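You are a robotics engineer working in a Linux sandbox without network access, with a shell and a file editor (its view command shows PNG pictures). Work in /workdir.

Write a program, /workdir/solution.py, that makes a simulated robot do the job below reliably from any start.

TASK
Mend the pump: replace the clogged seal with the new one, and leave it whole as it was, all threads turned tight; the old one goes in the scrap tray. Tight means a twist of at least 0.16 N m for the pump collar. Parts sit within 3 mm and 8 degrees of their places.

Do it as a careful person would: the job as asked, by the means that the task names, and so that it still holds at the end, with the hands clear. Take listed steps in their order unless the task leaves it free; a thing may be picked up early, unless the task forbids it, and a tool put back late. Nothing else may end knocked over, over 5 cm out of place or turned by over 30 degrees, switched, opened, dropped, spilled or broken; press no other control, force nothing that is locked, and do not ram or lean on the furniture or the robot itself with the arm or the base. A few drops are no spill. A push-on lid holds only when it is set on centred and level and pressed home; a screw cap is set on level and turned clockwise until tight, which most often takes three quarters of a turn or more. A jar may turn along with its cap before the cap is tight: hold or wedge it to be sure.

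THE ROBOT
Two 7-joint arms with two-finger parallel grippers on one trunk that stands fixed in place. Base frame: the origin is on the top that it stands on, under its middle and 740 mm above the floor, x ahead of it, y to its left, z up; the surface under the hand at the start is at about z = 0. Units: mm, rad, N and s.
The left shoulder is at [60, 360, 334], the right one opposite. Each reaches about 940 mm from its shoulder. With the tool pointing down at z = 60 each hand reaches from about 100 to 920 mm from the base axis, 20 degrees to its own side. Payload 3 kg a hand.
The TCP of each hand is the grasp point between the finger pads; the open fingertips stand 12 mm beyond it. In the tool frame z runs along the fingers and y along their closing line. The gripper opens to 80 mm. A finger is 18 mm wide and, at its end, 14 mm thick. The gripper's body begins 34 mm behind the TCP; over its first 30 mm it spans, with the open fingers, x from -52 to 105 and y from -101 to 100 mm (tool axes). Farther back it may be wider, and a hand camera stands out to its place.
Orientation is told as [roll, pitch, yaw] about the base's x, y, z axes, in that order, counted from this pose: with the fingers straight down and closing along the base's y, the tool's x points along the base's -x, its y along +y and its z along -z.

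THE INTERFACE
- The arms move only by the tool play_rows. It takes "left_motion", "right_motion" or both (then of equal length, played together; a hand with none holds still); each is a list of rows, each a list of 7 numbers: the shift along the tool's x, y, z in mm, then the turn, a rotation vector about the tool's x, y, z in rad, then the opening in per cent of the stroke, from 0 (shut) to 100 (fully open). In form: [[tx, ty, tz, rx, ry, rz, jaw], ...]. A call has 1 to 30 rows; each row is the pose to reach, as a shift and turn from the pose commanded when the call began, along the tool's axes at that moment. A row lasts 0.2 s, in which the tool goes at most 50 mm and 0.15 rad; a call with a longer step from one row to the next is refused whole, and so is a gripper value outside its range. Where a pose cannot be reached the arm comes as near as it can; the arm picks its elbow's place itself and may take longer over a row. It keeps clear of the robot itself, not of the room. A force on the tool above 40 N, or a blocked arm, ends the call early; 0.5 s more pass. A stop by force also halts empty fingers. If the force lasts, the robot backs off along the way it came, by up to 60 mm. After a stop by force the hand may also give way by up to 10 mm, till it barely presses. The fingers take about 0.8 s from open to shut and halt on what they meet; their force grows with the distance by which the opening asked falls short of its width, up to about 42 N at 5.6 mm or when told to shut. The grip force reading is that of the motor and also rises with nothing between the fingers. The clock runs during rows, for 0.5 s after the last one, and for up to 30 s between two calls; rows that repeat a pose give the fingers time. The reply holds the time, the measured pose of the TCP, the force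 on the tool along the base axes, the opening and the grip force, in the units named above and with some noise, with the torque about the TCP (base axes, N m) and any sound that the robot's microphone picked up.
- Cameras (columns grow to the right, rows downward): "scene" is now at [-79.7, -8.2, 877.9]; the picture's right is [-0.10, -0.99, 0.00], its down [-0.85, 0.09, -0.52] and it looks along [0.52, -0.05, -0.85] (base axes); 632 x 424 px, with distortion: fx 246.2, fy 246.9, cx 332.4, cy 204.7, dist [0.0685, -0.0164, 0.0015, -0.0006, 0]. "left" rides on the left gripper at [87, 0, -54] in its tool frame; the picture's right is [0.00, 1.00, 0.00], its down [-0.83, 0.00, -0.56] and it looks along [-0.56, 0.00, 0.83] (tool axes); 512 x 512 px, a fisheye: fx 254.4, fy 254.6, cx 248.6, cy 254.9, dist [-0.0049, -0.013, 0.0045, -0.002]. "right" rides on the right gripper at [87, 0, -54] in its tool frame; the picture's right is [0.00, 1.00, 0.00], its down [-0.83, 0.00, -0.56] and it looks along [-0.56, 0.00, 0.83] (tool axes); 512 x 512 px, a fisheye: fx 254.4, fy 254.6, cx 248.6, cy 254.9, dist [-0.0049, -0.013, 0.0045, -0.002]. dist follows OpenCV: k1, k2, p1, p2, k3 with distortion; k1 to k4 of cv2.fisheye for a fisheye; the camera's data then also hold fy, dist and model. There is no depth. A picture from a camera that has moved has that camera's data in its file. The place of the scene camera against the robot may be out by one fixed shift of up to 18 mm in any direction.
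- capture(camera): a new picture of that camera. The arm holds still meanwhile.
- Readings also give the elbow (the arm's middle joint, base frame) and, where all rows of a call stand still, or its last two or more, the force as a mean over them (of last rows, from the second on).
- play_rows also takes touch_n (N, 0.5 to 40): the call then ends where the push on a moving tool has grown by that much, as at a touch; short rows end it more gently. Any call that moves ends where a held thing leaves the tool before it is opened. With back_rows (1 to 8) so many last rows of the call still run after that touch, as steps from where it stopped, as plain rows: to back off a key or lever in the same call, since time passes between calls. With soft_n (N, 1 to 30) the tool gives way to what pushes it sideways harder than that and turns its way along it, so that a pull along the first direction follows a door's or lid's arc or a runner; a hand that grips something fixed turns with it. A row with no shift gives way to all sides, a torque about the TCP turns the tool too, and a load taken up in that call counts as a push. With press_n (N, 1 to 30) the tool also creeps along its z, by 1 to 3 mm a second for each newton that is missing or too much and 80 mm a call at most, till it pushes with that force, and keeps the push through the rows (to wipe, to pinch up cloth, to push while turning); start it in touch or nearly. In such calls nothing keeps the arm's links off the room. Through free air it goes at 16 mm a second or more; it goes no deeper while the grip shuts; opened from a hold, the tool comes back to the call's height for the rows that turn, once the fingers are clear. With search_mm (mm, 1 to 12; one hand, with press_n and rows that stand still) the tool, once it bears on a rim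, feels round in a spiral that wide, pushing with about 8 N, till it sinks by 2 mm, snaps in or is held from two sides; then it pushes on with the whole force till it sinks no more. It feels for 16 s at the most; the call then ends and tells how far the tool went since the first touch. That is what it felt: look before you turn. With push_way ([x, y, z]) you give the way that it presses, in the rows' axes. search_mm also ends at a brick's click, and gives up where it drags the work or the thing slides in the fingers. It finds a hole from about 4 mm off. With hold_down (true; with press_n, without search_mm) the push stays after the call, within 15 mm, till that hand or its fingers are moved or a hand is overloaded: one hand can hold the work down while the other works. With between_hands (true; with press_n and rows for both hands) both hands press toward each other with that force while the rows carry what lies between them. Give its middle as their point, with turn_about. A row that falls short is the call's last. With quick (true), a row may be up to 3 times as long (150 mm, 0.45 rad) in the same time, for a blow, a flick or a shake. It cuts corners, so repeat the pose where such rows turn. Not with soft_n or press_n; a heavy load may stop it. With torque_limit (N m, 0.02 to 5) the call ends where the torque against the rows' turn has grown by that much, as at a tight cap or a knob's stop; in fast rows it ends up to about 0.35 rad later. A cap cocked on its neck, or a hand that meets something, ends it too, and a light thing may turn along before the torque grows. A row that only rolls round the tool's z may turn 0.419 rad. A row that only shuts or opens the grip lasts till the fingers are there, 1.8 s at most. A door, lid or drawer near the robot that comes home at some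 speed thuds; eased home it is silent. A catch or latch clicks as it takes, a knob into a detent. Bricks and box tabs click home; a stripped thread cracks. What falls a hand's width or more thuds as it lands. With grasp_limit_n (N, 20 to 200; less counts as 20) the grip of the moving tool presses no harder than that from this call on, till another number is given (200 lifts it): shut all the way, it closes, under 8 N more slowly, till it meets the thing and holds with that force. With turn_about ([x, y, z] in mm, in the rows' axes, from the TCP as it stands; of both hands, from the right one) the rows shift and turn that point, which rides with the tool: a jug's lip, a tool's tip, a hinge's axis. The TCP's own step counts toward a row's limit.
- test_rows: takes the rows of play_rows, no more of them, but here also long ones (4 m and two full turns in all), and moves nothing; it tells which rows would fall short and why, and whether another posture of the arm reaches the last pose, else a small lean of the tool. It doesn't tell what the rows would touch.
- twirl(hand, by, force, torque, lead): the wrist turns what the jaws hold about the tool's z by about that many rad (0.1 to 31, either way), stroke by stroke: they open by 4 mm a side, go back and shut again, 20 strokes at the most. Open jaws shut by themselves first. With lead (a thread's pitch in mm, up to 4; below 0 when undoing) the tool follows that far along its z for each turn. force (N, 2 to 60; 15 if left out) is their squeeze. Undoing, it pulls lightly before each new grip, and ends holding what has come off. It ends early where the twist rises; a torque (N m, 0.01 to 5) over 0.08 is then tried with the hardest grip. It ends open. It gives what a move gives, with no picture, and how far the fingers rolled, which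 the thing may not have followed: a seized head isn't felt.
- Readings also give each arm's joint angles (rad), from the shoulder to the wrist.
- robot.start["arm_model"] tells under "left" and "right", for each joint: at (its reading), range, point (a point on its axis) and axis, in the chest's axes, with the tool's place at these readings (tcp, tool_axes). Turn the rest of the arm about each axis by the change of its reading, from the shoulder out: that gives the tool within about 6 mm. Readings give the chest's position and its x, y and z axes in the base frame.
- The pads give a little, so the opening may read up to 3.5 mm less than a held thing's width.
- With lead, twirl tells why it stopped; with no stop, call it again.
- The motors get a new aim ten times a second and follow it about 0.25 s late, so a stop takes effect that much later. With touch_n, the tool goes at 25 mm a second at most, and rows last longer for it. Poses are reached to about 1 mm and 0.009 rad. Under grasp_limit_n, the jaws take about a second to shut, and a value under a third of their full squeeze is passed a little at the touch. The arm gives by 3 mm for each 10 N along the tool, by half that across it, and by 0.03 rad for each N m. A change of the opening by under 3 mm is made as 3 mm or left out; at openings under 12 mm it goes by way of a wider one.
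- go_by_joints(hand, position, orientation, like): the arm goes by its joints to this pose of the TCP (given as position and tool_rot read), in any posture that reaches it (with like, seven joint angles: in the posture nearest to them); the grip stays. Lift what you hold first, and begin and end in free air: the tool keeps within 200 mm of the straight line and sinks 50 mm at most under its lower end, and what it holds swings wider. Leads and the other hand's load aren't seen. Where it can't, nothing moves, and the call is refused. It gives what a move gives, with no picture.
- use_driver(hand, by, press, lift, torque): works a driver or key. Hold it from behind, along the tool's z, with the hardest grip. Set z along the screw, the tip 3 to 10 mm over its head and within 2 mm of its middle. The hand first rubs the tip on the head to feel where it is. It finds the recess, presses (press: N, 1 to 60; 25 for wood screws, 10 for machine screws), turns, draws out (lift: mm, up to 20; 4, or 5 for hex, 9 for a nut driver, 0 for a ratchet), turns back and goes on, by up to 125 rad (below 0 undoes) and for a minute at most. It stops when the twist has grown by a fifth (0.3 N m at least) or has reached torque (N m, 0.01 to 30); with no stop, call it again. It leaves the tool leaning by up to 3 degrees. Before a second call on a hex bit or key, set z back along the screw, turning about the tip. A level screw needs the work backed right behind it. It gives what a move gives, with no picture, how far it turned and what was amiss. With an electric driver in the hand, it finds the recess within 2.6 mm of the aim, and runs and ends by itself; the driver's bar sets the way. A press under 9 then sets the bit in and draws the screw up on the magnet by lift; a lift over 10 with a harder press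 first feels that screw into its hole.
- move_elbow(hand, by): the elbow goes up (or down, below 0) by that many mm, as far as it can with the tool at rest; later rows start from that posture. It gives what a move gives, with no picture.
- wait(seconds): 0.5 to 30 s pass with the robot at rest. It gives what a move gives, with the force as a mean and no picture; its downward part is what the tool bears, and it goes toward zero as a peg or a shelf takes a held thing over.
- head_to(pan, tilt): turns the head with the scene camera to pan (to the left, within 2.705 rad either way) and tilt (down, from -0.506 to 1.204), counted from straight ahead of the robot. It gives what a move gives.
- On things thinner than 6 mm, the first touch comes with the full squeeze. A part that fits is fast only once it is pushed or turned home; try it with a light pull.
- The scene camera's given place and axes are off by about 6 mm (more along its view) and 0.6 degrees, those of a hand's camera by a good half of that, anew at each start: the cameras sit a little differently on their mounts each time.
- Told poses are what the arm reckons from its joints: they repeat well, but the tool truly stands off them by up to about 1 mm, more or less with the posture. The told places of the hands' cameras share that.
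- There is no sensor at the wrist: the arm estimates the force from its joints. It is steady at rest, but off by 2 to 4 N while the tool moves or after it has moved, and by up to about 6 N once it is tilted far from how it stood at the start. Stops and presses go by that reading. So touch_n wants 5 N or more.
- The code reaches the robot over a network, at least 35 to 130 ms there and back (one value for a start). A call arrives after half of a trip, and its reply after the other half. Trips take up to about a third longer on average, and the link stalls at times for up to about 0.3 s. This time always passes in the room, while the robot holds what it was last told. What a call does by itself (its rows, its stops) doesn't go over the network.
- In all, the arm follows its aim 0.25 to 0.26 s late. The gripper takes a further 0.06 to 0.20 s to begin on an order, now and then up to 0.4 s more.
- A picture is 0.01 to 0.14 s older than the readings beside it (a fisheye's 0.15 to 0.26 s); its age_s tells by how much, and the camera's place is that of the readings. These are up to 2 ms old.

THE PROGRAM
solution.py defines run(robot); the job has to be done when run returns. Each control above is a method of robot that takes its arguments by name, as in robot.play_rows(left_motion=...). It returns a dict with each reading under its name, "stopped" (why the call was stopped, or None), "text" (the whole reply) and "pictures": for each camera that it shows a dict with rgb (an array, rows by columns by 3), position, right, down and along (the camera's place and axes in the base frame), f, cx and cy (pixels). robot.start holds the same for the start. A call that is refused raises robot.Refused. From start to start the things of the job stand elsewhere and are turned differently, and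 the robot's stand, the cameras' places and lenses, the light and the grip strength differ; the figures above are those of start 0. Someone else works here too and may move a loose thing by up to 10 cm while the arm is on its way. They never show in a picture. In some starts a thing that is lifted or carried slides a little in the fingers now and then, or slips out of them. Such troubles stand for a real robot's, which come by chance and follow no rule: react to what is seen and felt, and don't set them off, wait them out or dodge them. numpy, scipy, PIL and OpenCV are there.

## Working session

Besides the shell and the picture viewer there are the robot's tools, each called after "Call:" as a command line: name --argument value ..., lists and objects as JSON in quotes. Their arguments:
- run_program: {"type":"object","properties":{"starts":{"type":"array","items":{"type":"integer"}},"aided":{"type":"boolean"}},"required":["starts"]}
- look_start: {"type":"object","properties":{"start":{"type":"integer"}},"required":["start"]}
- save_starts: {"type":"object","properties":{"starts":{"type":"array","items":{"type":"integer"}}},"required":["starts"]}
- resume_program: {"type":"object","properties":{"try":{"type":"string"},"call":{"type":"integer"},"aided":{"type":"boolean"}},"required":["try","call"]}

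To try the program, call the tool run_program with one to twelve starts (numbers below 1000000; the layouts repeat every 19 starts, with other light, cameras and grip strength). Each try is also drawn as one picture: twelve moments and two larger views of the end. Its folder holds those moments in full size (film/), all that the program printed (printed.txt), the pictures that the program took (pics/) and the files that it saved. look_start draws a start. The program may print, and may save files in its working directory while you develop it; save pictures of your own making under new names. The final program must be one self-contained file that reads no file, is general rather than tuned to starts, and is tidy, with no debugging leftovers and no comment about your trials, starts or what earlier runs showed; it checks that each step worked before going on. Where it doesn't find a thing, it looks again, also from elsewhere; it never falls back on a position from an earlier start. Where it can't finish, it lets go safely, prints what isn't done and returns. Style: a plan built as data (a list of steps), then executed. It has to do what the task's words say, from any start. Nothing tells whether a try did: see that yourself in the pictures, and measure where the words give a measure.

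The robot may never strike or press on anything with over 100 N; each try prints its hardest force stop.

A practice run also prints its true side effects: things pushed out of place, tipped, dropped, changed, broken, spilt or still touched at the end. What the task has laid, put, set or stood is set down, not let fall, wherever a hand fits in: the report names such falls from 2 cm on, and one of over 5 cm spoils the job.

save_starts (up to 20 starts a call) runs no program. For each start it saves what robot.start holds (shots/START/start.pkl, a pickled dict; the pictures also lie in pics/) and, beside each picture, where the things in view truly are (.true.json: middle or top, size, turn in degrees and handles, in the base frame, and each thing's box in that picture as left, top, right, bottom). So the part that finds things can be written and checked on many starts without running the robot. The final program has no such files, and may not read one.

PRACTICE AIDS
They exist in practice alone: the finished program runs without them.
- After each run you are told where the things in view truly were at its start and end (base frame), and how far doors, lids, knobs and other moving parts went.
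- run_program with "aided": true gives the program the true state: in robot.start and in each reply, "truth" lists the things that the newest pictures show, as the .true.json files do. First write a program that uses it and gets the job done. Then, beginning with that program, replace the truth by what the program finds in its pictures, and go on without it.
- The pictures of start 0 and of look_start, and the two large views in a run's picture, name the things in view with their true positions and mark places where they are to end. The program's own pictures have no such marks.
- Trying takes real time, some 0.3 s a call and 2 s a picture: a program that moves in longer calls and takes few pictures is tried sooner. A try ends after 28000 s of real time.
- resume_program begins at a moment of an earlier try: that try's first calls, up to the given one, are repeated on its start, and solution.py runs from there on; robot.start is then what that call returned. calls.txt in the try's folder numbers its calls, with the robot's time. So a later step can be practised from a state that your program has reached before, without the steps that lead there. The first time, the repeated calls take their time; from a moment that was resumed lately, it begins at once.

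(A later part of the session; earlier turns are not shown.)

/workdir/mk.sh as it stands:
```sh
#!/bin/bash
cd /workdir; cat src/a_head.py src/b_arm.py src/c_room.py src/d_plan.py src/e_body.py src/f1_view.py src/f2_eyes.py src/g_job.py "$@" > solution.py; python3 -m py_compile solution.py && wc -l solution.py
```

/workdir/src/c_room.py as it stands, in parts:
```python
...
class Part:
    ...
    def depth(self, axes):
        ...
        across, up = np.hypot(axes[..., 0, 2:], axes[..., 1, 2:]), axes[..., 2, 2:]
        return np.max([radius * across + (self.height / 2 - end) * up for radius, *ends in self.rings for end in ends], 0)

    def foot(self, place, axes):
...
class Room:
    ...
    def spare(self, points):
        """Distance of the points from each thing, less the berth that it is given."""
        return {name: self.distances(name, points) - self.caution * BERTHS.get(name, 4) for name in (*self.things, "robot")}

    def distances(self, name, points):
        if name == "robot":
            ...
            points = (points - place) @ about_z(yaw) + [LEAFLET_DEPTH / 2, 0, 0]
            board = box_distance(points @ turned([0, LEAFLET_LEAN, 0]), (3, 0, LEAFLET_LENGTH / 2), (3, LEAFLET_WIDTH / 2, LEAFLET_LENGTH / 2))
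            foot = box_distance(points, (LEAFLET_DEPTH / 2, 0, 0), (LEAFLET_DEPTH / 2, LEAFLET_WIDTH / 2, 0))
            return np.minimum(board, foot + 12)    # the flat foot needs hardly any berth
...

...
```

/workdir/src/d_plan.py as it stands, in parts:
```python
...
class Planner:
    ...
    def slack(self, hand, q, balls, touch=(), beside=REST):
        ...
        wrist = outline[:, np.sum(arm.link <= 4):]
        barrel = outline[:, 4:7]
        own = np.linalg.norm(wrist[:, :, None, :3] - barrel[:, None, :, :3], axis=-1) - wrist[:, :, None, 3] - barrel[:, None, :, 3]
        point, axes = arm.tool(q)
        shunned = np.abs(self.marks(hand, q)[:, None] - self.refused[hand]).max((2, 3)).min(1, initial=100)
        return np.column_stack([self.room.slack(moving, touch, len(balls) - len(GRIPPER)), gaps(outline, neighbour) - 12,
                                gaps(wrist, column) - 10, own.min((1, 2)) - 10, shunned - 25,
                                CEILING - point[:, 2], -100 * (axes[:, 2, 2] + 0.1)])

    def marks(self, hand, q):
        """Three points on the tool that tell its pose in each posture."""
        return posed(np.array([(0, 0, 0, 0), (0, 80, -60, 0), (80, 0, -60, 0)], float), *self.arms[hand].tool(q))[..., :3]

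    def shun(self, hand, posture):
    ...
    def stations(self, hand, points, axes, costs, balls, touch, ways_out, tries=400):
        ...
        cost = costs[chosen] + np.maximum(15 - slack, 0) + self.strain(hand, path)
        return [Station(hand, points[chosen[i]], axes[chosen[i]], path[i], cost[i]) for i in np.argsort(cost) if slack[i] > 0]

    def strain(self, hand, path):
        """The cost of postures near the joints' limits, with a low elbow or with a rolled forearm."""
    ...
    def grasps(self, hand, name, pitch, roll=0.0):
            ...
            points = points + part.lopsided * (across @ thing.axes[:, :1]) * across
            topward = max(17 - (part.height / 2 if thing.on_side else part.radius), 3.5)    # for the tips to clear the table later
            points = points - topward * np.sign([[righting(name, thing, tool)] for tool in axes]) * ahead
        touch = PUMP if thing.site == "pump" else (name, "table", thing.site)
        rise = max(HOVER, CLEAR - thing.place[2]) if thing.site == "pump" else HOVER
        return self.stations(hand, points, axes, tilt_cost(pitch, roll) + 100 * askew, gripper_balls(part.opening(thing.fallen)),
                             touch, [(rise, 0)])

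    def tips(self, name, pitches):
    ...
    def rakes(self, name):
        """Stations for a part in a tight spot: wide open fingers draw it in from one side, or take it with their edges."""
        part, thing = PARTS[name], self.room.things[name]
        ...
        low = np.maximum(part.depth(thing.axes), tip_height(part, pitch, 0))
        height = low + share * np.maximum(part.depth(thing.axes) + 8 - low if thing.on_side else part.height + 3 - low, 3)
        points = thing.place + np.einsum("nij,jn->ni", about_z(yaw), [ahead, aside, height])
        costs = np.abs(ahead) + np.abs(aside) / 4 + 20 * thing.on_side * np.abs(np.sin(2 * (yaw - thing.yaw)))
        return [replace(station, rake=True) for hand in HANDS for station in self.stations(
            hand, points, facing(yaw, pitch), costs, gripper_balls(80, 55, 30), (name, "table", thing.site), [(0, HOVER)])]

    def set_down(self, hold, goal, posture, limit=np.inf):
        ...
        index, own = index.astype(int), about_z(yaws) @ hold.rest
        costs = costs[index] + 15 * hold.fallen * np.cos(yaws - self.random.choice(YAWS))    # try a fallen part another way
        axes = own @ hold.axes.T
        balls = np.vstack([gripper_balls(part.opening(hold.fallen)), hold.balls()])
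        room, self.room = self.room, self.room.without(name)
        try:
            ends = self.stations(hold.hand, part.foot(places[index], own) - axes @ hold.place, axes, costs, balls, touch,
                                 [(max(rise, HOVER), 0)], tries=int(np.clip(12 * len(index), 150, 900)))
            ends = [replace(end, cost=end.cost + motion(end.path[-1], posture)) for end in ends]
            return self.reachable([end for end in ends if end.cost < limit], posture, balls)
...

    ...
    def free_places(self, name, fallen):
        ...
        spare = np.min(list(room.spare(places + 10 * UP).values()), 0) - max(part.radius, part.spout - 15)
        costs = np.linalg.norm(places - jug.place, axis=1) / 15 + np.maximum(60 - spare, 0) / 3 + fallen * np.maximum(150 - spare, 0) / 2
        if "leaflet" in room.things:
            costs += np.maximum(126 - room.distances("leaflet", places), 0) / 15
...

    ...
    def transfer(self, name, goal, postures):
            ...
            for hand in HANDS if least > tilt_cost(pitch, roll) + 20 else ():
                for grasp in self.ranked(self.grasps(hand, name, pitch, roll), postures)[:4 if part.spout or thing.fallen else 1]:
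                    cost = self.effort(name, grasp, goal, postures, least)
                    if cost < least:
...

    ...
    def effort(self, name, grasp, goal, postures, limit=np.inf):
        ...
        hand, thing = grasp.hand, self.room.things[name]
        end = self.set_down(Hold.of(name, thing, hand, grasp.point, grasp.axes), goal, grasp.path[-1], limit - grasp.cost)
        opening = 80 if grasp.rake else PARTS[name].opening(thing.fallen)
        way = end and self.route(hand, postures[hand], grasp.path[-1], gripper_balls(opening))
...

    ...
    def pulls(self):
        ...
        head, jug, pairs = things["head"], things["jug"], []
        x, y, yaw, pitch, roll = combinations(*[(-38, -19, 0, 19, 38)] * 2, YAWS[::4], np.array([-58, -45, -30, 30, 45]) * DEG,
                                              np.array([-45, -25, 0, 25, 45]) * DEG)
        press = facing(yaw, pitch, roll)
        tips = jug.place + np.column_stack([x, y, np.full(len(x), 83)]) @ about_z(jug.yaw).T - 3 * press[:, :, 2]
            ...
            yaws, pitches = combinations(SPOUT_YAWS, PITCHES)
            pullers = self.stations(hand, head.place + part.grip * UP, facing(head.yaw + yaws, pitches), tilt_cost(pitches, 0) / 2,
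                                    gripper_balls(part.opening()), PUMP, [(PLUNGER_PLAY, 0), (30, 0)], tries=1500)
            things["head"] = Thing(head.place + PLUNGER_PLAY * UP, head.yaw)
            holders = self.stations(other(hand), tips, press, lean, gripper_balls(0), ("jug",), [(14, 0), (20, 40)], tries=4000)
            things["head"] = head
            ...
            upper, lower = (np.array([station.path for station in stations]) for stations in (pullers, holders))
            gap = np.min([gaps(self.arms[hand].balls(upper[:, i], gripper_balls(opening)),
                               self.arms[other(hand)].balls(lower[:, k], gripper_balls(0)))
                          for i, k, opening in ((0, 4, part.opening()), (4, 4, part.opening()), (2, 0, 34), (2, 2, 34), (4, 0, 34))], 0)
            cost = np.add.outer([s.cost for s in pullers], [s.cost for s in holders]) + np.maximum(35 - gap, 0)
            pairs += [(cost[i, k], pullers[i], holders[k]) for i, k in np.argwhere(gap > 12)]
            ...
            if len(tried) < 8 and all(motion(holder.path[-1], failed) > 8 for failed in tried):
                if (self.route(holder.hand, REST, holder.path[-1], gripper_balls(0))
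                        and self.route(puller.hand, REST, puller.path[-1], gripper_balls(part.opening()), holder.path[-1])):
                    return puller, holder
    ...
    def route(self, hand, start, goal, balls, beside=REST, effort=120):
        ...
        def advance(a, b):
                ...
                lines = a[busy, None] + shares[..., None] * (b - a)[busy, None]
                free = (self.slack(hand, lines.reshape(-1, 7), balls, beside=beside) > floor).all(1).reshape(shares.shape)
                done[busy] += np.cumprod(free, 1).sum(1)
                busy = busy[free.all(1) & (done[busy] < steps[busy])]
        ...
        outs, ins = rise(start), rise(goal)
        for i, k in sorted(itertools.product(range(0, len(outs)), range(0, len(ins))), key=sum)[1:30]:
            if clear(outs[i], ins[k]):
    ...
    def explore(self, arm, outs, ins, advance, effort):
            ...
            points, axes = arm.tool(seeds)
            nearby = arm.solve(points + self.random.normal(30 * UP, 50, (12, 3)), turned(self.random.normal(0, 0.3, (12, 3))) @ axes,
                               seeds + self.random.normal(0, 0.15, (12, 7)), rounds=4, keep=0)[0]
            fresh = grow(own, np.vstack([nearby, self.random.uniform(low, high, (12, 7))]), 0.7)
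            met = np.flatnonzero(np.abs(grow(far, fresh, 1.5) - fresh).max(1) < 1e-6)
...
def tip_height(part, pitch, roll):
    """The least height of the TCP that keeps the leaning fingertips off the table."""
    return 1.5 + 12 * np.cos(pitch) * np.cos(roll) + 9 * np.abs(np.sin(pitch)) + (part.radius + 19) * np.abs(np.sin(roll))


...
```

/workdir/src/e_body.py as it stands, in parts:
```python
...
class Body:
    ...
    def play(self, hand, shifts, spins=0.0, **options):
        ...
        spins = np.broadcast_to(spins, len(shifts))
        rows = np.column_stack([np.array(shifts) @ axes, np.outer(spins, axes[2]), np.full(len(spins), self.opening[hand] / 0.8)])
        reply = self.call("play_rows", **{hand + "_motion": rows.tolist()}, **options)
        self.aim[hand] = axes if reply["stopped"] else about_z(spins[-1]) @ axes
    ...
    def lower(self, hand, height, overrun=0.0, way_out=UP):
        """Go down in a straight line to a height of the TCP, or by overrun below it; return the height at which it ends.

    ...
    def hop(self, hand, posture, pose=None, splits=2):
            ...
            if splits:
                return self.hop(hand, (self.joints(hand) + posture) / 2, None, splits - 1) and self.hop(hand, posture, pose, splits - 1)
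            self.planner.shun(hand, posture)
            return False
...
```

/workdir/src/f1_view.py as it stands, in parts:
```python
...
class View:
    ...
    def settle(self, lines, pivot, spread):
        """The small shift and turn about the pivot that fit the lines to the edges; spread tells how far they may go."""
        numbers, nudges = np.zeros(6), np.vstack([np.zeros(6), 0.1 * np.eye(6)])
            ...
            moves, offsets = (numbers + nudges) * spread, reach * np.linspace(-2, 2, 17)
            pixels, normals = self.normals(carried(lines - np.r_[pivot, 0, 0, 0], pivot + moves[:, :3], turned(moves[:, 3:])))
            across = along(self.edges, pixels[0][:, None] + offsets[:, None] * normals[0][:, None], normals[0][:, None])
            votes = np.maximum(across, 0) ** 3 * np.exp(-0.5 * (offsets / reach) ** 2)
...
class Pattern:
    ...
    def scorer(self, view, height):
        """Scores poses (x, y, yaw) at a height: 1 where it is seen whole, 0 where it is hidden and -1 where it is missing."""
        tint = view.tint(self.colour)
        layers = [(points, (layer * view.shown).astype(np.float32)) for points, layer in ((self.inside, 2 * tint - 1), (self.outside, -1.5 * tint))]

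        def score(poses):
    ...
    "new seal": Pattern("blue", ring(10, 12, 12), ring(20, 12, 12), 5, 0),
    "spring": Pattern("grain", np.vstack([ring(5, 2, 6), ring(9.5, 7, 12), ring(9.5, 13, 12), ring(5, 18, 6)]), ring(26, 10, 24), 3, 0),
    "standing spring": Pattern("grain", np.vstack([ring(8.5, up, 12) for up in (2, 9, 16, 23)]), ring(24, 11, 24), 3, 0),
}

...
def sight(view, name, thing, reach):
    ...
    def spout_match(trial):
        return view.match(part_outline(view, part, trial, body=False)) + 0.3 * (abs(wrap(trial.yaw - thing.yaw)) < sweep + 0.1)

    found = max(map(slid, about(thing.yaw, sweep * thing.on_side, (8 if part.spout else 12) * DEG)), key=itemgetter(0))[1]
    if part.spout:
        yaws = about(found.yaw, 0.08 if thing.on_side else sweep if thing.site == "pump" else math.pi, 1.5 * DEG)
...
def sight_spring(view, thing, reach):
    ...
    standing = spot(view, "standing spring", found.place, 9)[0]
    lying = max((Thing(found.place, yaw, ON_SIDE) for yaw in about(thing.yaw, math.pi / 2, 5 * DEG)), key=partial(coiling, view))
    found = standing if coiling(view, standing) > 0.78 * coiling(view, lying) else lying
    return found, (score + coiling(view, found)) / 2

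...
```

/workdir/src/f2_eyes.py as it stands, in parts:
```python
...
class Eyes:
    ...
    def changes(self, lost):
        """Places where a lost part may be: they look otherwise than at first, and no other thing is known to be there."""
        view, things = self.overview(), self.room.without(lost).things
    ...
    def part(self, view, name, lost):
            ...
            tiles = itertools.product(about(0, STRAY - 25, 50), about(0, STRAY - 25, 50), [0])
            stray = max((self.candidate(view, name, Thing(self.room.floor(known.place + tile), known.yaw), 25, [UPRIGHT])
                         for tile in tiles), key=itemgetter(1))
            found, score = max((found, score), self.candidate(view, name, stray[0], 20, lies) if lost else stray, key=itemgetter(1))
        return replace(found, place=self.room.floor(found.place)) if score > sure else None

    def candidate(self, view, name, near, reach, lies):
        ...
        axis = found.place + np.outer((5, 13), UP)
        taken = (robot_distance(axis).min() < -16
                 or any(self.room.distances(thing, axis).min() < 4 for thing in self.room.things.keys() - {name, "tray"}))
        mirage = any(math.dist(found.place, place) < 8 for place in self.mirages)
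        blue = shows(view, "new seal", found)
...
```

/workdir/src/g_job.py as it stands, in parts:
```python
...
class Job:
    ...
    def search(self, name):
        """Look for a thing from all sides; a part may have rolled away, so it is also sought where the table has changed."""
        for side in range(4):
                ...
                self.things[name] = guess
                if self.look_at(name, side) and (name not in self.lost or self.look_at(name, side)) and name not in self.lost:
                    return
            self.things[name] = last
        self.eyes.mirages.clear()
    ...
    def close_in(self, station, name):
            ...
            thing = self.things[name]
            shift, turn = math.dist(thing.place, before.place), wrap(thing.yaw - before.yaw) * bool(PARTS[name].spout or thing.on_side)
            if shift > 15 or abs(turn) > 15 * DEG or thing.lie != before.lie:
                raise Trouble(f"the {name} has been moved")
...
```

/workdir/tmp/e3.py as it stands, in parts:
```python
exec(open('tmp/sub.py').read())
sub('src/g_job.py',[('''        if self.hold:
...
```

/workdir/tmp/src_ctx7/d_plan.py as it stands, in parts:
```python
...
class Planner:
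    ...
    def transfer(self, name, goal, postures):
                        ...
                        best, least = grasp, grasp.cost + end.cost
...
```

```bash
cd /workdir && cat > tmp/e4.py <<'EOF'
exec(open('tmp/sub.py').read())
sub('src/c_room.py',[
('''        return np.max([radius * across + (self.height / 2 - end) * up for radius, *ends in self.rings for end in ends], 0)
''','''        rims = [radius * across + (self.height / 2 - end) * up for radius, *ends in self.rings for end in ends]
        return np.max(rims, 0)
'''),
('''        return {name: self.distances(name, points) - self.caution * BERTHS.get(name, 4) for name in (*self.things, "robot")}
''','''        return {name: self.distances(name, points) - self.caution * BERTHS.get(name, 4)
                for name in (*self.things, "robot")}
'''),
('''            board = box_distance(points @ turned([0, LEAFLET_LEAN, 0]), (3, 0, LEAFLET_LENGTH / 2), (3, LEAFLET_WIDTH / 2, LEAFLET_LENGTH / 2))
''','''            half = np.array([6, LEAFLET_WIDTH, LEAFLET_LENGTH]) / 2
            board = box_distance(points @ turned([0, LEAFLET_LEAN, 0]), half * [1, 0, 1], half)
'''),
])
sub('src/d_plan.py',[
('''        barrel = outline[:, 4:7]
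        own = np.linalg.norm(wrist[:, :, None, :3] - barrel[:, None, :, :3], axis=-1) - wrist[:, :, None, 3] - barrel[:, None, :, 3]
''','''        near, shoulder = wrist[:, :, None], outline[:, None, 4:7]
        own = np.linalg.norm(near[..., :3] - shoulder[..., :3], axis=-1) - near[..., 3] - shoulder[..., 3]
'''),
('''        return np.column_stack([self.room.slack(moving, touch, len(balls) - len(GRIPPER)), gaps(outline, neighbour) - 12,
                                gaps(wrist, column) - 10, own.min((1, 2)) - 10, shunned - 25,
                                CEILING - point[:, 2], -100 * (axes[:, 2, 2] + 0.1)])
''','''        return np.column_stack([self.room.slack(moving, touch, len(balls) - len(GRIPPER)),
                                gaps(outline, neighbour) - 12, gaps(wrist, column) - 10, own.min((1, 2)) - 10,
                                shunned - 25, CEILING - point[:, 2], -100 * (axes[:, 2, 2] + 0.1)])
'''),
('''        return posed(np.array([(0, 0, 0, 0), (0, 80, -60, 0), (80, 0, -60, 0)], float), *self.arms[hand].tool(q))[..., :3]
''','''        points = np.array([(0, 0, 0, 0), (0, 80, -60, 0), (80, 0, -60, 0)], float)
        return posed(points, *self.arms[hand].tool(q))[..., :3]
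'''),
('''        return [Station(hand, points[chosen[i]], axes[chosen[i]], path[i], cost[i]) for i in np.argsort(cost) if slack[i] > 0]
''','''        return [Station(hand, points[chosen[i]], axes[chosen[i]], path[i], cost[i])
                for i in np.argsort(cost) if slack[i] > 0]
'''),
('''            topward = max(17 - (part.height / 2 if thing.on_side else part.radius), 3.5)    # for the tips to clear the table later
''','''            # Grip it off its middle, so that the fingertips still clear the table once it is tipped.
            topward = max(17 - (part.height / 2 if thing.on_side else part.radius), 3.5)
'''),
('''        return self.stations(hand, points, axes, tilt_cost(pitch, roll) + 100 * askew, gripper_balls(part.opening(thing.fallen)),
                             touch, [(rise, 0)])
''','''        return self.stations(hand, points, axes, tilt_cost(pitch, roll) + 100 * askew,
                             gripper_balls(part.opening(thing.fallen)), touch, [(rise, 0)])
'''),
('''"""Stations for a part in a tight spot: wide open fingers draw it in from one side, or take it with their edges."""''',
 '''"""Stations for a part in a tight spot: wide open fingers draw it in from a side, or take it by their edges."""'''),
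('''        height = low + share * np.maximum(part.depth(thing.axes) + 8 - low if thing.on_side else part.height + 3 - low, 3)
''','''        high = part.depth(thing.axes) + 8 if thing.on_side else part.height + 3
        height = low + share * np.maximum(high - low, 3)
'''),
('''        return [replace(station, rake=True) for hand in HANDS for station in self.stations(
            hand, points, facing(yaw, pitch), costs, gripper_balls(80, 55, 30), (name, "table", thing.site), [(0, HOVER)])]
''','''        axes, balls, touch = facing(yaw, pitch), gripper_balls(80, 55, 30), (name, "table", thing.site)
        return [replace(station, rake=True) for hand in HANDS
                for station in self.stations(hand, points, axes, costs, balls, touch, [(0, HOVER)])]
'''),
('''        costs = costs[index] + 15 * hold.fallen * np.cos(yaws - self.random.choice(YAWS))    # try a fallen part another way
        axes = own @ hold.axes.T
''','''        whim = np.cos(yaws - self.random.choice(YAWS))    # a fallen part is laid another way each time
        costs, axes = costs[index] + 15 * hold.fallen * whim, own @ hold.axes.T
        points = part.foot(places[index], own) - axes @ hold.place
'''),
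('''            ends = self.stations(hold.hand, part.foot(places[index], own) - axes @ hold.place, axes, costs, balls, touch,
                                 [(max(rise, HOVER), 0)], tries=int(np.clip(12 * len(index), 150, 900)))
''','''            ends = self.stations(hold.hand, points, axes, costs, balls, touch, [(max(rise, HOVER), 0)],
                                 tries=int(np.clip(12 * len(index), 150, 900)))
'''),
('''        costs = np.linalg.norm(places - jug.place, axis=1) / 15 + np.maximum(60 - spare, 0) / 3 + fallen * np.maximum(150 - spare, 0) / 2
''','''        costs = (np.linalg.norm(places - jug.place, axis=1) / 15 + np.maximum(60 - spare, 0) / 3
                 + fallen * np.maximum(150 - spare, 0) / 2)
'''),
('''                for grasp in self.ranked(self.grasps(hand, name, pitch, roll), postures)[:4 if part.spout or thing.fallen else 1]:
''','''                grasps = self.ranked(self.grasps(hand, name, pitch, roll), postures)
                for grasp in grasps[:4 if part.spout or thing.fallen else 1]:
'''),
('''        end = self.set_down(Hold.of(name, thing, hand, grasp.point, grasp.axes), goal, grasp.path[-1], limit - grasp.cost)
''','''        hold = Hold.of(name, thing, hand, grasp.point, grasp.axes)
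        end = self.set_down(hold, goal, grasp.path[-1], limit - grasp.cost)
'''),
('''        x, y, yaw, pitch, roll = combinations(*[(-38, -19, 0, 19, 38)] * 2, YAWS[::4], np.array([-58, -45, -30, 30, 45]) * DEG,
                                              np.array([-45, -25, 0, 25, 45]) * DEG)
''','''        spots, wide, shut = (-38, -19, 0, 19, 38), gripper_balls(part.opening()), gripper_balls(0)
        x, y, yaw, pitch, roll = combinations(spots, spots, YAWS[::4], np.array([-58, -45, -30, 30, 45]) * DEG,
                                              np.array([-45, -25, 0, 25, 45]) * DEG)
'''),
('''            pullers = self.stations(hand, head.place + part.grip * UP, facing(head.yaw + yaws, pitches), tilt_cost(pitches, 0) / 2,
                                    gripper_balls(part.opening()), PUMP, [(PLUNGER_PLAY, 0), (30, 0)], tries=1500)
''','''            pullers = self.stations(hand, head.place + part.grip * UP, facing(head.yaw + yaws, pitches),
                                    tilt_cost(pitches, 0) / 2, wide, PUMP, [(PLUNGER_PLAY, 0), (30, 0)], tries=1500)
'''),
('lean, gripper_balls(0), ("jug",)','lean, shut, ("jug",)'),
('''            gap = np.min([gaps(self.arms[hand].balls(upper[:, i], gripper_balls(opening)),
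                               self.arms[other(hand)].balls(lower[:, k], gripper_balls(0)))
                          for i, k, opening in ((0, 4, part.opening()), (4, 4, part.opening()), (2, 0, 34), (2, 2, 34), (4, 0, 34))], 0)
''','''            closed = gripper_balls(2 * part.radius)
            moments = ((0, 4, wide), (4, 4, wide), (2, 0, closed), (2, 2, closed), (4, 0, closed))
            gap = np.min([gaps(self.arms[hand].balls(upper[:, i], balls),
                               self.arms[other(hand)].balls(lower[:, k], shut)) for i, k, balls in moments], 0)
'''),
('''holder.path[-1], gripper_balls(0))
                        and self.route(puller.hand, REST, puller.path[-1], gripper_balls(part.opening()), holder.path[-1])):''',
'''holder.path[-1], shut)
                        and self.route(puller.hand, REST, puller.path[-1], wide, holder.path[-1])):'''),
('''                free = (self.slack(hand, lines.reshape(-1, 7), balls, beside=beside) > floor).all(1).reshape(shares.shape)
''','''                slack = self.slack(hand, lines.reshape(-1, 7), balls, beside=beside)
                free = (slack > floor).all(1).reshape(shares.shape)
'''),
('''            nearby = arm.solve(points + self.random.normal(30 * UP, 50, (12, 3)), turned(self.random.normal(0, 0.3, (12, 3))) @ axes,
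                               seeds + self.random.normal(0, 0.15, (12, 7)), rounds=4, keep=0)[0]
''','''            points = points + self.random.normal(30 * UP, 50, (12, 3))
            axes = turned(self.random.normal(0, 0.3, (12, 3))) @ axes
            nearby = arm.solve(points, axes, seeds + self.random.normal(0, 0.15, (12, 7)), rounds=4, keep=0)[0]
'''),
('''    return 1.5 + 12 * np.cos(pitch) * np.cos(roll) + 9 * np.abs(np.sin(pitch)) + (part.radius + 19) * np.abs(np.sin(roll))
''','''    corner = 9 * np.abs(np.sin(pitch)) + (part.radius + 19) * np.abs(np.sin(roll))
    return 1.5 + 12 * np.cos(pitch) * np.cos(roll) + corner
'''),
('itertools.product(range(0, len(outs)), range(0, len(ins)))','itertools.product(range(len(outs)), range(len(ins)))'),
])
sub('src/e_body.py',[
('''        rows = np.column_stack([np.array(shifts) @ axes, np.outer(spins, axes[2]), np.full(len(spins), self.opening[hand] / 0.8)])
''','''        jaws = np.full(len(spins), self.opening[hand] / 0.8)
        rows = np.column_stack([np.array(shifts) @ axes, np.outer(spins, axes[2]), jaws])
'''),
('"""Go down in a straight line to a height of the TCP, or by overrun below it; return the height at which it ends.','"""Go down in a line to a height of the TCP, or by overrun below it; return the height at which it ends.'),
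('''                return self.hop(hand, (self.joints(hand) + posture) / 2, None, splits - 1) and self.hop(hand, posture, pose, splits - 1)
''','''                halfway = (self.joints(hand) + posture) / 2
                return self.hop(hand, halfway, None, splits - 1) and self.hop(hand, posture, pose, splits - 1)
'''),
])
sub('src/f1_view.py',[
('"""The small shift and turn about the pivot that fit the lines to the edges; spread tells how far they may go."""','"""The small shift and turn about the pivot, within about the spread, that fit the lines to the edges."""'),
('''            pixels, normals = self.normals(carried(lines - np.r_[pivot, 0, 0, 0], pivot + moves[:, :3], turned(moves[:, 3:])))
''','''            moved = carried(lines - np.r_[pivot, 0, 0, 0], pivot + moves[:, :3], turned(moves[:, 3:]))
            pixels, normals = self.normals(moved)
'''),
('"""Scores poses (x, y, yaw) at a height: 1 where it is seen whole, 0 where it is hidden and -1 where it is missing."""','"""Scores poses (x, y, yaw) at a height: 1 where it is seen whole, 0 where hidden and -1 where missing."""'),
('''        layers = [(points, (layer * view.shown).astype(np.float32)) for points, layer in ((self.inside, 2 * tint - 1), (self.outside, -1.5 * tint))]
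''','''        layers = [(self.inside, np.float32((2 * tint - 1) * view.shown)),
                  (self.outside, np.float32(-1.5 * tint * view.shown))]
'''),
('''ring(5, 18, 6)]), ring(26, 10, 24), 3, 0),''','''ring(5, 18, 6)]),
                      ring(26, 10, 24), 3, 0),'''),
('''(2, 9, 16, 23)]), ring(24, 11, 24), 3, 0),''','''(2, 9, 16, 23)]),
                               ring(24, 11, 24), 3, 0),'''),
('''        return view.match(part_outline(view, part, trial, body=False)) + 0.3 * (abs(wrap(trial.yaw - thing.yaw)) < sweep + 0.1)
''','''        expected = abs(wrap(trial.yaw - thing.yaw)) < sweep + 0.1
        return view.match(part_outline(view, part, trial, body=False)) + 0.3 * expected
'''),
('''    found = max(map(slid, about(thing.yaw, sweep * thing.on_side, (8 if part.spout else 12) * DEG)), key=itemgetter(0))[1]
''','''    yaws = about(thing.yaw, sweep * thing.on_side, (8 if part.spout else 12) * DEG)
    found = max(map(slid, yaws), key=itemgetter(0))[1]
'''),
('''    lying = max((Thing(found.place, yaw, ON_SIDE) for yaw in about(thing.yaw, math.pi / 2, 5 * DEG)), key=partial(coiling, view))
''','''    lying = max((Thing(found.place, yaw, ON_SIDE) for yaw in about(thing.yaw, math.pi / 2, 5 * DEG)),
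                key=partial(coiling, view))
'''),
])
sub('src/f2_eyes.py',[
('"""Places where a lost part may be: they look otherwise than at first, and no other thing is known to be there."""','"""Places where a lost part may be: they look otherwise than at first, and nothing else is known to be there."""'),
('''            stray = max((self.candidate(view, name, Thing(self.room.floor(known.place + tile), known.yaw), 25, [UPRIGHT])
                         for tile in tiles), key=itemgetter(1))
            found, score = max((found, score), self.candidate(view, name, stray[0], 20, lies) if lost else stray, key=itemgetter(1))
''','''            guesses = [Thing(self.room.floor(known.place + tile), known.yaw) for tile in tiles]
            stray = max((self.candidate(view, name, guess, 25, [UPRIGHT]) for guess in guesses), key=itemgetter(1))
            if lost:
                stray = self.candidate(view, name, stray[0], 20, lies)
            found, score = max((found, score), stray, key=itemgetter(1))
'''),
('''        taken = (robot_distance(axis).min() < -16
                 or any(self.room.distances(thing, axis).min() < 4 for thing in self.room.things.keys() - {name, "tray"}))
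''','''        others = self.room.things.keys() - {name, "tray"}
        taken = robot_distance(axis).min() < -16 or any(self.room.distances(key, axis).min() < 4 for key in others)
'''),
])
sub('src/g_job.py',[
('"""Look for a thing from all sides; a part may have rolled away, so it is also sought where the table has changed."""','"""Look for a thing from all sides; a part may have rolled off, so also look where the table has changed."""'),
('''                if self.look_at(name, side) and (name not in self.lost or self.look_at(name, side)) and name not in self.lost:
                    return
''','''                seen = self.look_at(name, side)
                if seen and name in self.lost:
                    seen = self.look_at(name, side)
                if seen and name not in self.lost:
                    return
'''),
('''            shift, turn = math.dist(thing.place, before.place), wrap(thing.yaw - before.yaw) * bool(PARTS[name].spout or thing.on_side)
''','''            shift = math.dist(thing.place, before.place)
            turn = wrap(thing.yaw - before.yaw) if PARTS[name].spout or thing.on_side else 0.0
'''),
])
EOF
python3 tmp/e4.py; ./mk.sh; awk 'length>120{print FNR": "length" "$0}' solution.py
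```

```text
1999 solution.py
```

```bash
cd /workdir && grep -h "tug" runs/03[7-9]*/log.txt runs/04[1-3]*/log.txt | awk '{print $5,$6}' | sort | uniq -c; cut -c1-210 runs/039_start379/log.txt | grep -v "glance.*[0-9]$" | awk '($1>=50 && $1<=190)'
```

```text
      1 22) False
     53 22) True
      1 30) True
  54   station left [210.2 188.3  84.5] [60. 45. 45.]
  60   station right [169.4 149.6 161.5] [-149.    0.    0.]
  68    see #7 right head True [170.8 150.    0. ] shift [1.4 0.4 0. ] err [0.8 0.  0. ] yaw 179.5 [0.5] 
  74    lower right to 161.5: -0.4 [0.2, 0.0, 0.9]
  75    width 32.5
  78    | play_rows stopped in row 10 (right hand): the held thing left the tool; the commanded pose is now the measured one
  83    lower left to 81.5: +8.2 [1.9, 0.2, 1.4]
  87 pull the head off: the head does not come off
 111   station left [211.2 188.3  85.1] [20. 45.  0.]
 118   station right [170.8 150.  161.5] [-146.   15.    0.]
 130    see #9 right head True [171.  150.4   0. ] shift [0.2 0.4 0. ] err [1.  0.4 0. ] yaw 175.3 [0.52] 
 136    lower right to 161.5: -0.3 [0.7, -1.4, 1.0]
 136    width 32.5
 145    lower left to 82.1: +2.7 [2.8, -1.2, 1.0]
 156    | play_rows heard: pop
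 156    tug ('right', 'left', 22) True [170.2 149.9 186. ]
 160 pull the head off: done
 167   station right [240.  -15.1  18.3] [79. 15. -0.]
 181    lower right to 18.3: +0.2 [0.5, 0.4, 1.9]
 184    see #11 right head True [240.1 -15.5   0. ] shift [-0.3 -0.5  0. ] err [-0.7 -1.   0. ] yaw -1.7 yaw 39.3 [0.6] 
 184 set the head aside: done
 188   station right [171.  150.4 136. ] [89.  0.  0.]
```

```bash
cd /workdir && f=$(grep -l "22) False" runs/03[7-9]*/log.txt runs/04[1-3]*/log.txt); echo $f; grep -B8 -A6 "22) False" $f | cut -c1-200; grep -l "22) False" runs/0[23]*/log.txt | wc -l;  grep -l "30) False" runs/0[23]*/log.txt; grep -l "22) True" runs/0[234]*/log.txt | wc -l; head -c 1500 $(dirname $f)/calls.txt
```

```text
runs/042_start386/log.txt
 386 forced: done
 404    glance leaflet 0.50 tray 0.87
 406   station left [ 79.3 161.6  84.1] [ 40. -58. -45.]
 418   station right [120.3 200.1 161.5] [165. -42.   0.]
 426    see #32 right head True [120.7 199.7   0. ] shift [ 0.4 -0.4  0. ] err [ 0.7 -0.3  0. ] yaw 179.0 [0.32] 
 431    lower right to 161.5: +0.0 [0.3, -1.3, 3.4]
 433    width 32.4
 440    lower left to 81.1: +8.3 [1.9, -1.6, 0.6]
 456    tug ('right', 'left', 22) False [120.2 199.5 174.1]
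 463    | play_rows heard: pop
 463    tug ('right', 'left', 30) True [120.8 199.7 184.3]
 467 pull the head off: done
 487    glance leaflet 0.49 tray 0.87
 487   station right [ 330.  -270.1   18.6] [-114.  -42.   -0.]
 497    lower right to 18.6: -0.3 [0.1, -0.6, 3.0]
1
runs/028_start233/log.txt
145
1 1.3 s play_rows
2 2.9 s play_rows
3 4.8 s go_by_joints
4 6.4 s go_by_joints
5 7.9 s go_by_joints
6 9.3 s go_by_joints
7 10.4 s wait
8 10.6 s capture
9 11.8 s wait
10 11.9 s capture
11 13.4 s head_to
12 14.5 s wait
13 14.6 s capture
14 16.9 s wait
15 17.0 s capture
16 19.6 s go_by_joints
17 20.9 s go_by_joints
18 22.2 s go_by_joints
19 23.7 s go_by_joints
20 25.1 s go_by_joints
21 26.6 s go_by_joints
22 28.0 s go_by_joints
23 29.1 s wait
24 29.4 s capture
25 34.7 s go_by_joints
26 36.1 s go_by_joints
27 38.1 s go_by_joints
28 39.3 s go_by_joints
29 41.3 s go_by_joints
30 43.2 s go_by_joints
31 44.2 s go_by_joints
32 45.3 s wait
33 45.5 s capture
34 46.8 s go_by_joints
35 48.1 s go_by_joints
36 49.5 s go_by_joints
37 50.8 s go_by_joints
38 52.2 s go_by_joints
39 53.5 s go_by_joints
40 57.1 s play_rows
41 58.6 s play_rows
42 60.8 s play_rows
43 79.0 s wait
44 79.1 s capture
45 80.7 s play_rows
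46 82.2 s go_by_joints
47 83.4 s go_by_joints
48 85.2 s go_by_joints
49 88.8 s play_rows
50 90.3 s play_rows
51 92.5 s play_rows
52 118.8 s wait
53 118.9 s capture
54 120.5 s play_rows
55 121.6 s go_by_joints
56 125.2 s play_rows
57 126.6 s play_rows
58 128.8 s play_rows
59 156.6 s wait
60 156.7 s capture
61 158.4 s play_rows
62 159.4 s go_by_joints
63 163.0 s play_rows
64 164.6 s play_rows
65 166.8 s play_rows
66 172.4 s wait
67 172.5 s capture
68 174.2 s play_rows
69 175.6 s go_by_joints
70 179.2 s play_rows
71 180.6 s play_rows
72 183.0 s play_rows
73 194.5 s wait
74 194.6 s capture
7
```

```bash
cd /workdir && grep -B12 -A14 "30) False" runs/028_start233/log.txt | cut -c1-200; grep -h "stops so far" -r runs/039*/log.txt | head -3; grep -h -o "force stops [0-9]*" -r runs/*/printed.txt | head
```

```text
  33    see #5 right jug True [169.4 150.    0. ] shift [ -0.3 -18.5   0. ] err [-0.6  0.   0. ] yaw 181.3 [0.64] 
  33    afar ['leaflet 0.66', 'new seal 0.98', 'tray 0.98'] [ -0.3 -18.5   0. ] {'new seal': array([185.5,   9.3,   0. ]), 'tray': array([ 144.7, -122. ,    0. ]), 'jug': array([169.7, 168.5,   0. ]),
  33 find the pump: done
  51    glance leaflet 0.66 new seal 0.98 tray 0.98
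  53   station left [209.3 189.6  84.5] [-120.  -45.  -45.]
  58   station right [169.4 150.  161.5] [-139.    0.    0.]
  65    see #7 right head True [171.  150.7   0. ] shift [1.6 0.6 0. ] err [1.  0.7 0. ] yaw 179.3 [0.58] 
  71    lower right to 161.5: -0.4 [1.3, 0.2, 2.2]
  72    width 32.6
  80    lower left to 81.5: +7.8 [-0.5, 1.0, 2.8]
  90    | play_rows stopped in row 4 (right hand): the held thing left the tool; the commanded pose is now the measured one
  97    tug ('right', 'left', 22) False [170.3 150.7 196.4]
 113    tug ('right', 'left', 30) False [170.3 150.9 221.9]
 120    lower right to 161.5: +20.9 [0.7, 0.6, 2.9]
 122 pull the head off: the head does not come off
 145    glance leaflet 0.65 new seal 0.98 tray 0.98
 145   station left [210.8 190.8  84.1] [-120.  -58.  -45.]
 150   station right [171.  150.7 161.5] [-156.    0.    0.]
 157    see #9 right head False [171.  150.7   0. ] shift [0. 0. 0.] err [1.  0.7 0. ] yaw 179.3 [0.2] 
 162    lower right to 161.5: +0.1 [-0.1, -0.1, 2.5]
 164    width 34.0
 172    lower left to 81.1: +7.5 [-1.4, 0.6, 3.3]
 180    | play_rows heard: pop
 180    tug ('right', 'left', 22) True [171.4 151.4 180.9]
 184 pull the head off: done
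 189    glance leaflet 0.33 new seal 0.00 tray 0.98
 189   station right [285.  285.1  18.6] [-85.   0.  -0.]
```

```bash
cd /workdir && ./mk.sh src/z_dev.py
```

```text
2083 solution.py
```

Call:
run_program --starts '[402,403,404,405,406,407,408,409,410,411,412,413]' --aided true

```text
start 402: the program ran to its end; ended at 756 s after 433 calls; force stops 0; side effects: none; picture: runs/044_start402/film.png
truly, at the start (base frame, mm): new seal middle [162.0, -59.0, 8.0], turned -179.0 degrees; pump collar middle [170.0, 150.0, 100.0], turned -90.0 degrees; pump head middle [152.0, 150.0, 154.0], turned -90.0 degrees; scrap tray top [166.0, -143.0, 4.0], turned -180.0 degrees; pump leaflet middle [359.0, 87.0, 133.0], turned -93.0 degrees
truly, at the end (base frame, mm): pump plunger middle [170.0, 149.0, 105.0], turned -89.0 degrees; new seal middle [170.0, 150.0, 109.0], turned -149.0 degrees; pump spring middle [170.0, 150.0, 131.0], turned -125.0 degrees; pump collar middle [170.0, 150.0, 100.0], turned -56.0 degrees; pump head middle [152.0, 149.0, 154.0], turned -90.0 degrees; clogged seal middle [163.0, -144.0, 12.0], turned 133.0 degrees; scrap tray top [166.0, -143.0, 4.0], turned -180.0 degrees
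 521 put the spring back: the right arm was stopped on its way: stopped (right hand): the held thing left the tool; the commanded pose is now the measured one
 756 The pump is mended.

start 403: the program ran to its end; ended at 579 s after 333 calls; force stops 1, the hardest at 40 N; side effects: none; picture: runs/044_start403/film.png
truly, at the start (base frame, mm): new seal middle [119.0, 24.0, 8.0], turned 4.0 degrees; pump collar middle [70.0, 150.0, 100.0], turned -90.0 degrees; pump head middle [52.0, 150.0, 154.0], turned -90.0 degrees; scrap tray top [100.0, -170.0, 4.0], turned -90.0 degrees; pump leaflet middle [281.0, 241.0, 133.0], turned -92.0 degrees; green paint jug middle [70.0, 150.0, 46.0], turned -90.0 degrees
truly, at the end (base frame, mm): new seal middle [119.0, 24.0, 8.0], turned 4.0 degrees; pump spring middle [70.0, 150.0, 131.0], turned -90.0 degrees; pump collar middle [70.0, 150.0, 100.0], turned -90.0 degrees; pump head middle [-67.0, 119.0, 11.0], turned 153.0 degrees; scrap tray top [100.0, -170.0, 4.0], turned -90.0 degrees; pump leaflet middle [281.0, 241.0, 133.0], turned -92.0 degrees
 135 pull the head off: the head does not come off
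 244 pull the head off: the head does not come off
 321 pull the head off: the head does not come off
 433 pull the head off: the head does not come off
 494 pull the head off: the fingers closed to 27 mm on the head
 556 pull the head off: the fingers closed to 6 mm on the head
 579 Not done: pull the head off; set the head aside; set the spring aside; unscrew the collar; set the collar aside; put the clogged seal in the scrap tray; fit the new seal; set the collar on; turn the c

start 404: the program ran to its end; ended at 533 s after 317 calls; force stops 0; side effects: none; picture: runs/044_start404/film.png
truly, at the start (base frame, mm): new seal middle [179.0, -12.0, 8.0], turned 19.0 degrees; pump collar middle [170.0, 150.0, 100.0], turned -90.0 degrees; pump head middle [152.0, 150.0, 154.0], turned -90.0 degrees; scrap tray top [138.0, -142.0, 4.0], turned -21.0 degrees; pump leaflet middle [447.0, 143.0, 133.0], turned -107.0 degrees
truly, at the end (base frame, mm): pump plunger middle [170.0, 150.0, 105.0], turned -89.0 degrees; new seal middle [170.0, 150.0, 109.0], turned 18.0 degrees; pump spring middle [170.0, 150.0, 131.0], turned -86.0 degrees; pump collar middle [170.0, 150.0, 100.0], turned -159.0 degrees; pump head middle [152.0, 151.0, 154.0], turned -92.0 degrees; clogged seal middle [140.0, -143.0, 12.0], turned 95.0 degrees; scrap tray top [138.0, -142.0, 4.0], turned -21.0 degrees
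 533 The pump is mended.

start 405: the program ran to its end; ended at 684 s after 437 calls; force stops 0; side effects: none; picture: runs/044_start405/film.png
truly, at the start (base frame, mm): new seal middle [140.0, -11.0, 8.0], turned 129.0 degrees; pump collar middle [120.0, 200.0, 100.0], turned -90.0 degrees; pump head middle [102.0, 200.0, 154.0], turned -90.0 degrees; scrap tray top [150.0, -120.0, 4.0], turned -90.0 degrees; pump leaflet middle [324.0, 182.0, 133.0], turned -94.0 degrees
truly, at the end (base frame, mm): new seal middle [120.0, 200.0, 109.0], turned 135.0 degrees; pump collar middle [120.0, 200.0, 100.0], turned -10.0 degrees; pump head middle [102.0, 199.0, 153.0], turned -88.0 degrees; clogged seal middle [153.0, -121.0, 12.0], turned 101.0 degrees; scrap tray top [150.0, -120.0, 4.0], turned -90.0 degrees
 684 The pump is mended.

start 406: the program ran to its end; ended at 624 s after 363 calls; force stops 0; side effects: none; picture: runs/044_start406/film.png
truly, at the start (base frame, mm): new seal middle [179.0, -22.0, 8.0], turned 64.0 degrees; pump collar middle [120.0, 100.0, 100.0], turned -90.0 degrees; pump head middle [102.0, 100.0, 154.0], turned -90.0 degrees; scrap tray top [85.0, -124.0, 4.0], turned 78.0 degrees; pump leaflet middle [332.0, 55.0, 133.0], turned -93.0 degrees
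truly, at the end (base frame, mm): new seal middle [120.0, 100.0, 109.0], turned 128.0 degrees; pump collar middle [120.0, 100.0, 100.0], turned -57.0 degrees; pump head middle [102.0, 99.0, 154.0], turned -90.0 degrees; clogged seal middle [86.0, -124.0, 12.0], turned -81.0 degrees; scrap tray top [85.0, -124.0, 4.0], turned 78.0 degrees
 624 The pump is mended.

start 407: the program ran to its end; ended at 524 s after 315 calls; force stops 0; side effects: none; picture: runs/044_start407/film.png
truly, at the start (base frame, mm): new seal middle [236.0, -75.0, 8.0], turned 51.0 degrees; pump collar middle [170.0, 50.0, 100.0], turned -90.0 degrees; pump head middle [152.0, 50.0, 154.0], turned -90.0 degrees; scrap tray top [200.0, -270.0, 4.0], turned -90.0 degrees; pump leaflet middle [480.0, -50.0, 133.0], turned -89.0 degrees; scrap tray middle [200.0, -270.0, 13.0], turned -90.0 degrees
truly, at the end (base frame, mm): pump barrel middle [170.0, 49.0, 64.0], turned -90.0 degrees; pump plunger middle [170.0, 50.0, 105.0], turned -89.0 degrees; new seal middle [170.0, 50.0, 109.0], turned 50.0 degrees; pump spring middle [170.0, 50.0, 131.0], turned -42.0 degrees; pump collar middle [170.0, 50.0, 100.0], turned -54.0 degrees; pump head middle [152.0, 50.0, 154.0], turned -90.0 degrees; clogged seal middle [205.0, -270.0, 12.0], turned -15.0 degrees; scrap tray top [200.0, -270.0, 4.0], turned -90.0 degrees
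 524 The pump is mended.

start 408: the program ran to its end; ended at 588 s after 354 calls; force stops 1, the hardest at 40 N; side effects: none; picture: runs/044_start408/film.png
truly, at the start (base frame, mm): new seal middle [5.0, 99.0, 8.0], turned -95.0 degrees; pump collar middle [120.0, 100.0, 100.0], turned -90.0 degrees; pump head middle [102.0, 100.0, 154.0], turned -90.0 degrees; scrap tray top [197.0, -54.0, 4.0], turned -76.0 degrees; pump leaflet middle [388.0, 140.0, 133.0], turned -84.0 degrees; scrap tray middle [197.0, -54.0, 13.0], turned -76.0 degrees
truly, at the end (base frame, mm): pump collar middle [120.0, 100.0, 100.0], turned -64.0 degrees; pump head middle [103.0, 100.0, 155.0], turned -92.0 degrees; clogged seal middle [199.0, -56.0, 12.0], turned -134.0 degrees; scrap tray top [197.0, -54.0, 4.0], turned -76.0 degrees
 588 The pump is mended.

start 409: the program ran to its end; ended at 502 s after 311 calls; force stops 0; side effects: none; picture: runs/044_start409/film.png
truly, at the start (base frame, mm): new seal middle [69.0, -179.0, 8.0], turned -144.0 degrees; pump collar middle [170.0, -50.0, 100.0], turned -90.0 degrees; pump head middle [152.0, -50.0, 154.0], turned -90.0 degrees; scrap tray top [233.0, -218.0, 4.0], turned 75.0 degrees; pump leaflet middle [451.0, -108.0, 133.0], turned -104.0 degrees
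truly, at the end (base frame, mm): pump spring middle [170.0, -51.0, 131.0], turned -58.0 degrees; pump collar middle [170.0, -50.0, 100.0], turned -12.0 degrees; pump head middle [152.0, -50.0, 153.0], turned -90.0 degrees; clogged seal middle [229.0, -217.0, 12.0], turned -73.0 degrees; scrap tray top [233.0, -218.0, 4.0], turned 75.0 degrees
 502 The pump is mended.

start 410: the program ran to its end; ended at 508 s after 304 calls; force stops 0; side effects: none; picture: runs/044_start410/film.png
truly, at the start (base frame, mm): new seal middle [211.0, 0.0, 8.0], turned 14.0 degrees; pump collar middle [120.0, 100.0, 100.0], turned -90.0 degrees; pump head middle [102.0, 100.0, 154.0], turned -90.0 degrees; scrap tray top [181.0, -115.0, 4.0], turned -170.0 degrees; pump leaflet middle [434.0, 90.0, 133.0], turned -89.0 degrees; scrap tray middle [181.0, -115.0, 13.0], turned -170.0 degrees
truly, at the end (base frame, mm): new seal middle [120.0, 100.0, 109.0], turned 18.0 degrees; pump collar middle [120.0, 100.0, 100.0], turned -43.0 degrees; pump head middle [102.0, 100.0, 155.0], turned -90.0 degrees; clogged seal middle [183.0, -117.0, 12.0], turned 81.0 degrees; scrap tray top [181.0, -115.0, 4.0], turned -170.0 degrees
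 508 The pump is mended.

start 411: the program ran to its end; ended at 533 s after 314 calls; force stops 0; side effects: none; picture: runs/044_start411/film.png
truly, at the start (base frame, mm): new seal middle [63.0, -135.0, 8.0], turned 4.0 degrees; pump collar middle [170.0, 50.0, 100.0], turned -90.0 degrees; pump head middle [152.0, 50.0, 154.0], turned -90.0 degrees; scrap tray top [233.0, -177.0, 4.0], turned -98.0 degrees; pump leaflet middle [384.0, 154.0, 133.0], turned -101.0 degrees; scrap tray middle [233.0, -177.0, 13.0], turned -98.0 degrees
truly, at the end (base frame, mm): pump barrel middle [170.0, 50.0, 64.0], turned -90.0 degrees; pump plunger middle [170.0, 49.0, 105.0], turned -90.0 degrees; new seal middle [170.0, 50.0, 109.0], turned -2.0 degrees; pump spring middle [171.0, 50.0, 131.0], turned -72.0 degrees; pump collar middle [170.0, 50.0, 100.0], turned -43.0 degrees; pump head middle [152.0, 50.0, 153.0], turned -92.0 degrees; clogged seal middle [232.0, -178.0, 12.0], turned -96.0 degrees; scrap tray top [233.0, -177.0, 4.0], turned -98.0 degrees
 533 The pump is mended.

start 412: the program ran to its end; ended at 549 s after 330 calls; force stops 0; side effects: none; picture: runs/044_start412/film.png
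truly, at the start (base frame, mm): new seal middle [277.0, -65.0, 8.0], turned -136.0 degrees; pump collar middle [170.0, 150.0, 100.0], turned -90.0 degrees; pump head middle [152.0, 150.0, 154.0], turned -90.0 degrees; scrap tray top [163.0, -146.0, 4.0], turned -22.0 degrees; pump leaflet middle [388.0, 237.0, 133.0], turned -92.0 degrees
truly, at the end (base frame, mm): pump plunger middle [170.0, 150.0, 105.0], turned -90.0 degrees; new seal middle [170.0, 150.0, 109.0], turned -116.0 degrees; pump spring middle [170.0, 151.0, 131.0], turned -51.0 degrees; pump collar middle [170.0, 150.0, 100.0], turned -58.0 degrees; pump head middle [153.0, 150.0, 154.0], turned -90.0 degrees; clogged seal middle [163.0, -145.0, 12.0], turned 76.0 degrees; scrap tray top [163.0, -146.0, 4.0], turned -22.0 degrees; pump leaflet middle [388.0, 237.0, 133.0], turned -92.0 degrees
 549 The pump is mended.

start 413: the program ran to its end; ended at 497 s after 311 calls; force stops 0; side effects: none; picture: runs/044_start413/film.png
truly, at the start (base frame, mm): new seal middle [166.0, -72.0, 8.0], turned -50.0 degrees; pump collar middle [120.0, 100.0, 100.0], turned -90.0 degrees; pump head middle [102.0, 100.0, 154.0], turned -90.0 degrees; scrap tray top [132.0, -172.0, 4.0], turned -21.0 degrees; pump leaflet middle [399.0, 36.0, 133.0], turned -97.0 degrees
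truly, at the end (base frame, mm): new seal middle [120.0, 100.0, 109.0], turned 56.0 degrees; pump collar middle [120.0, 100.0, 100.0], turned -12.0 degrees; pump head middle [102.0, 100.0, 154.0], turned -90.0 degrees; clogged seal middle [129.0, -170.0, 12.0], turned 8.0 degrees; scrap tray top [132.0, -172.0, 4.0], turned -21.0 degrees
 497 The pump is mended.
```

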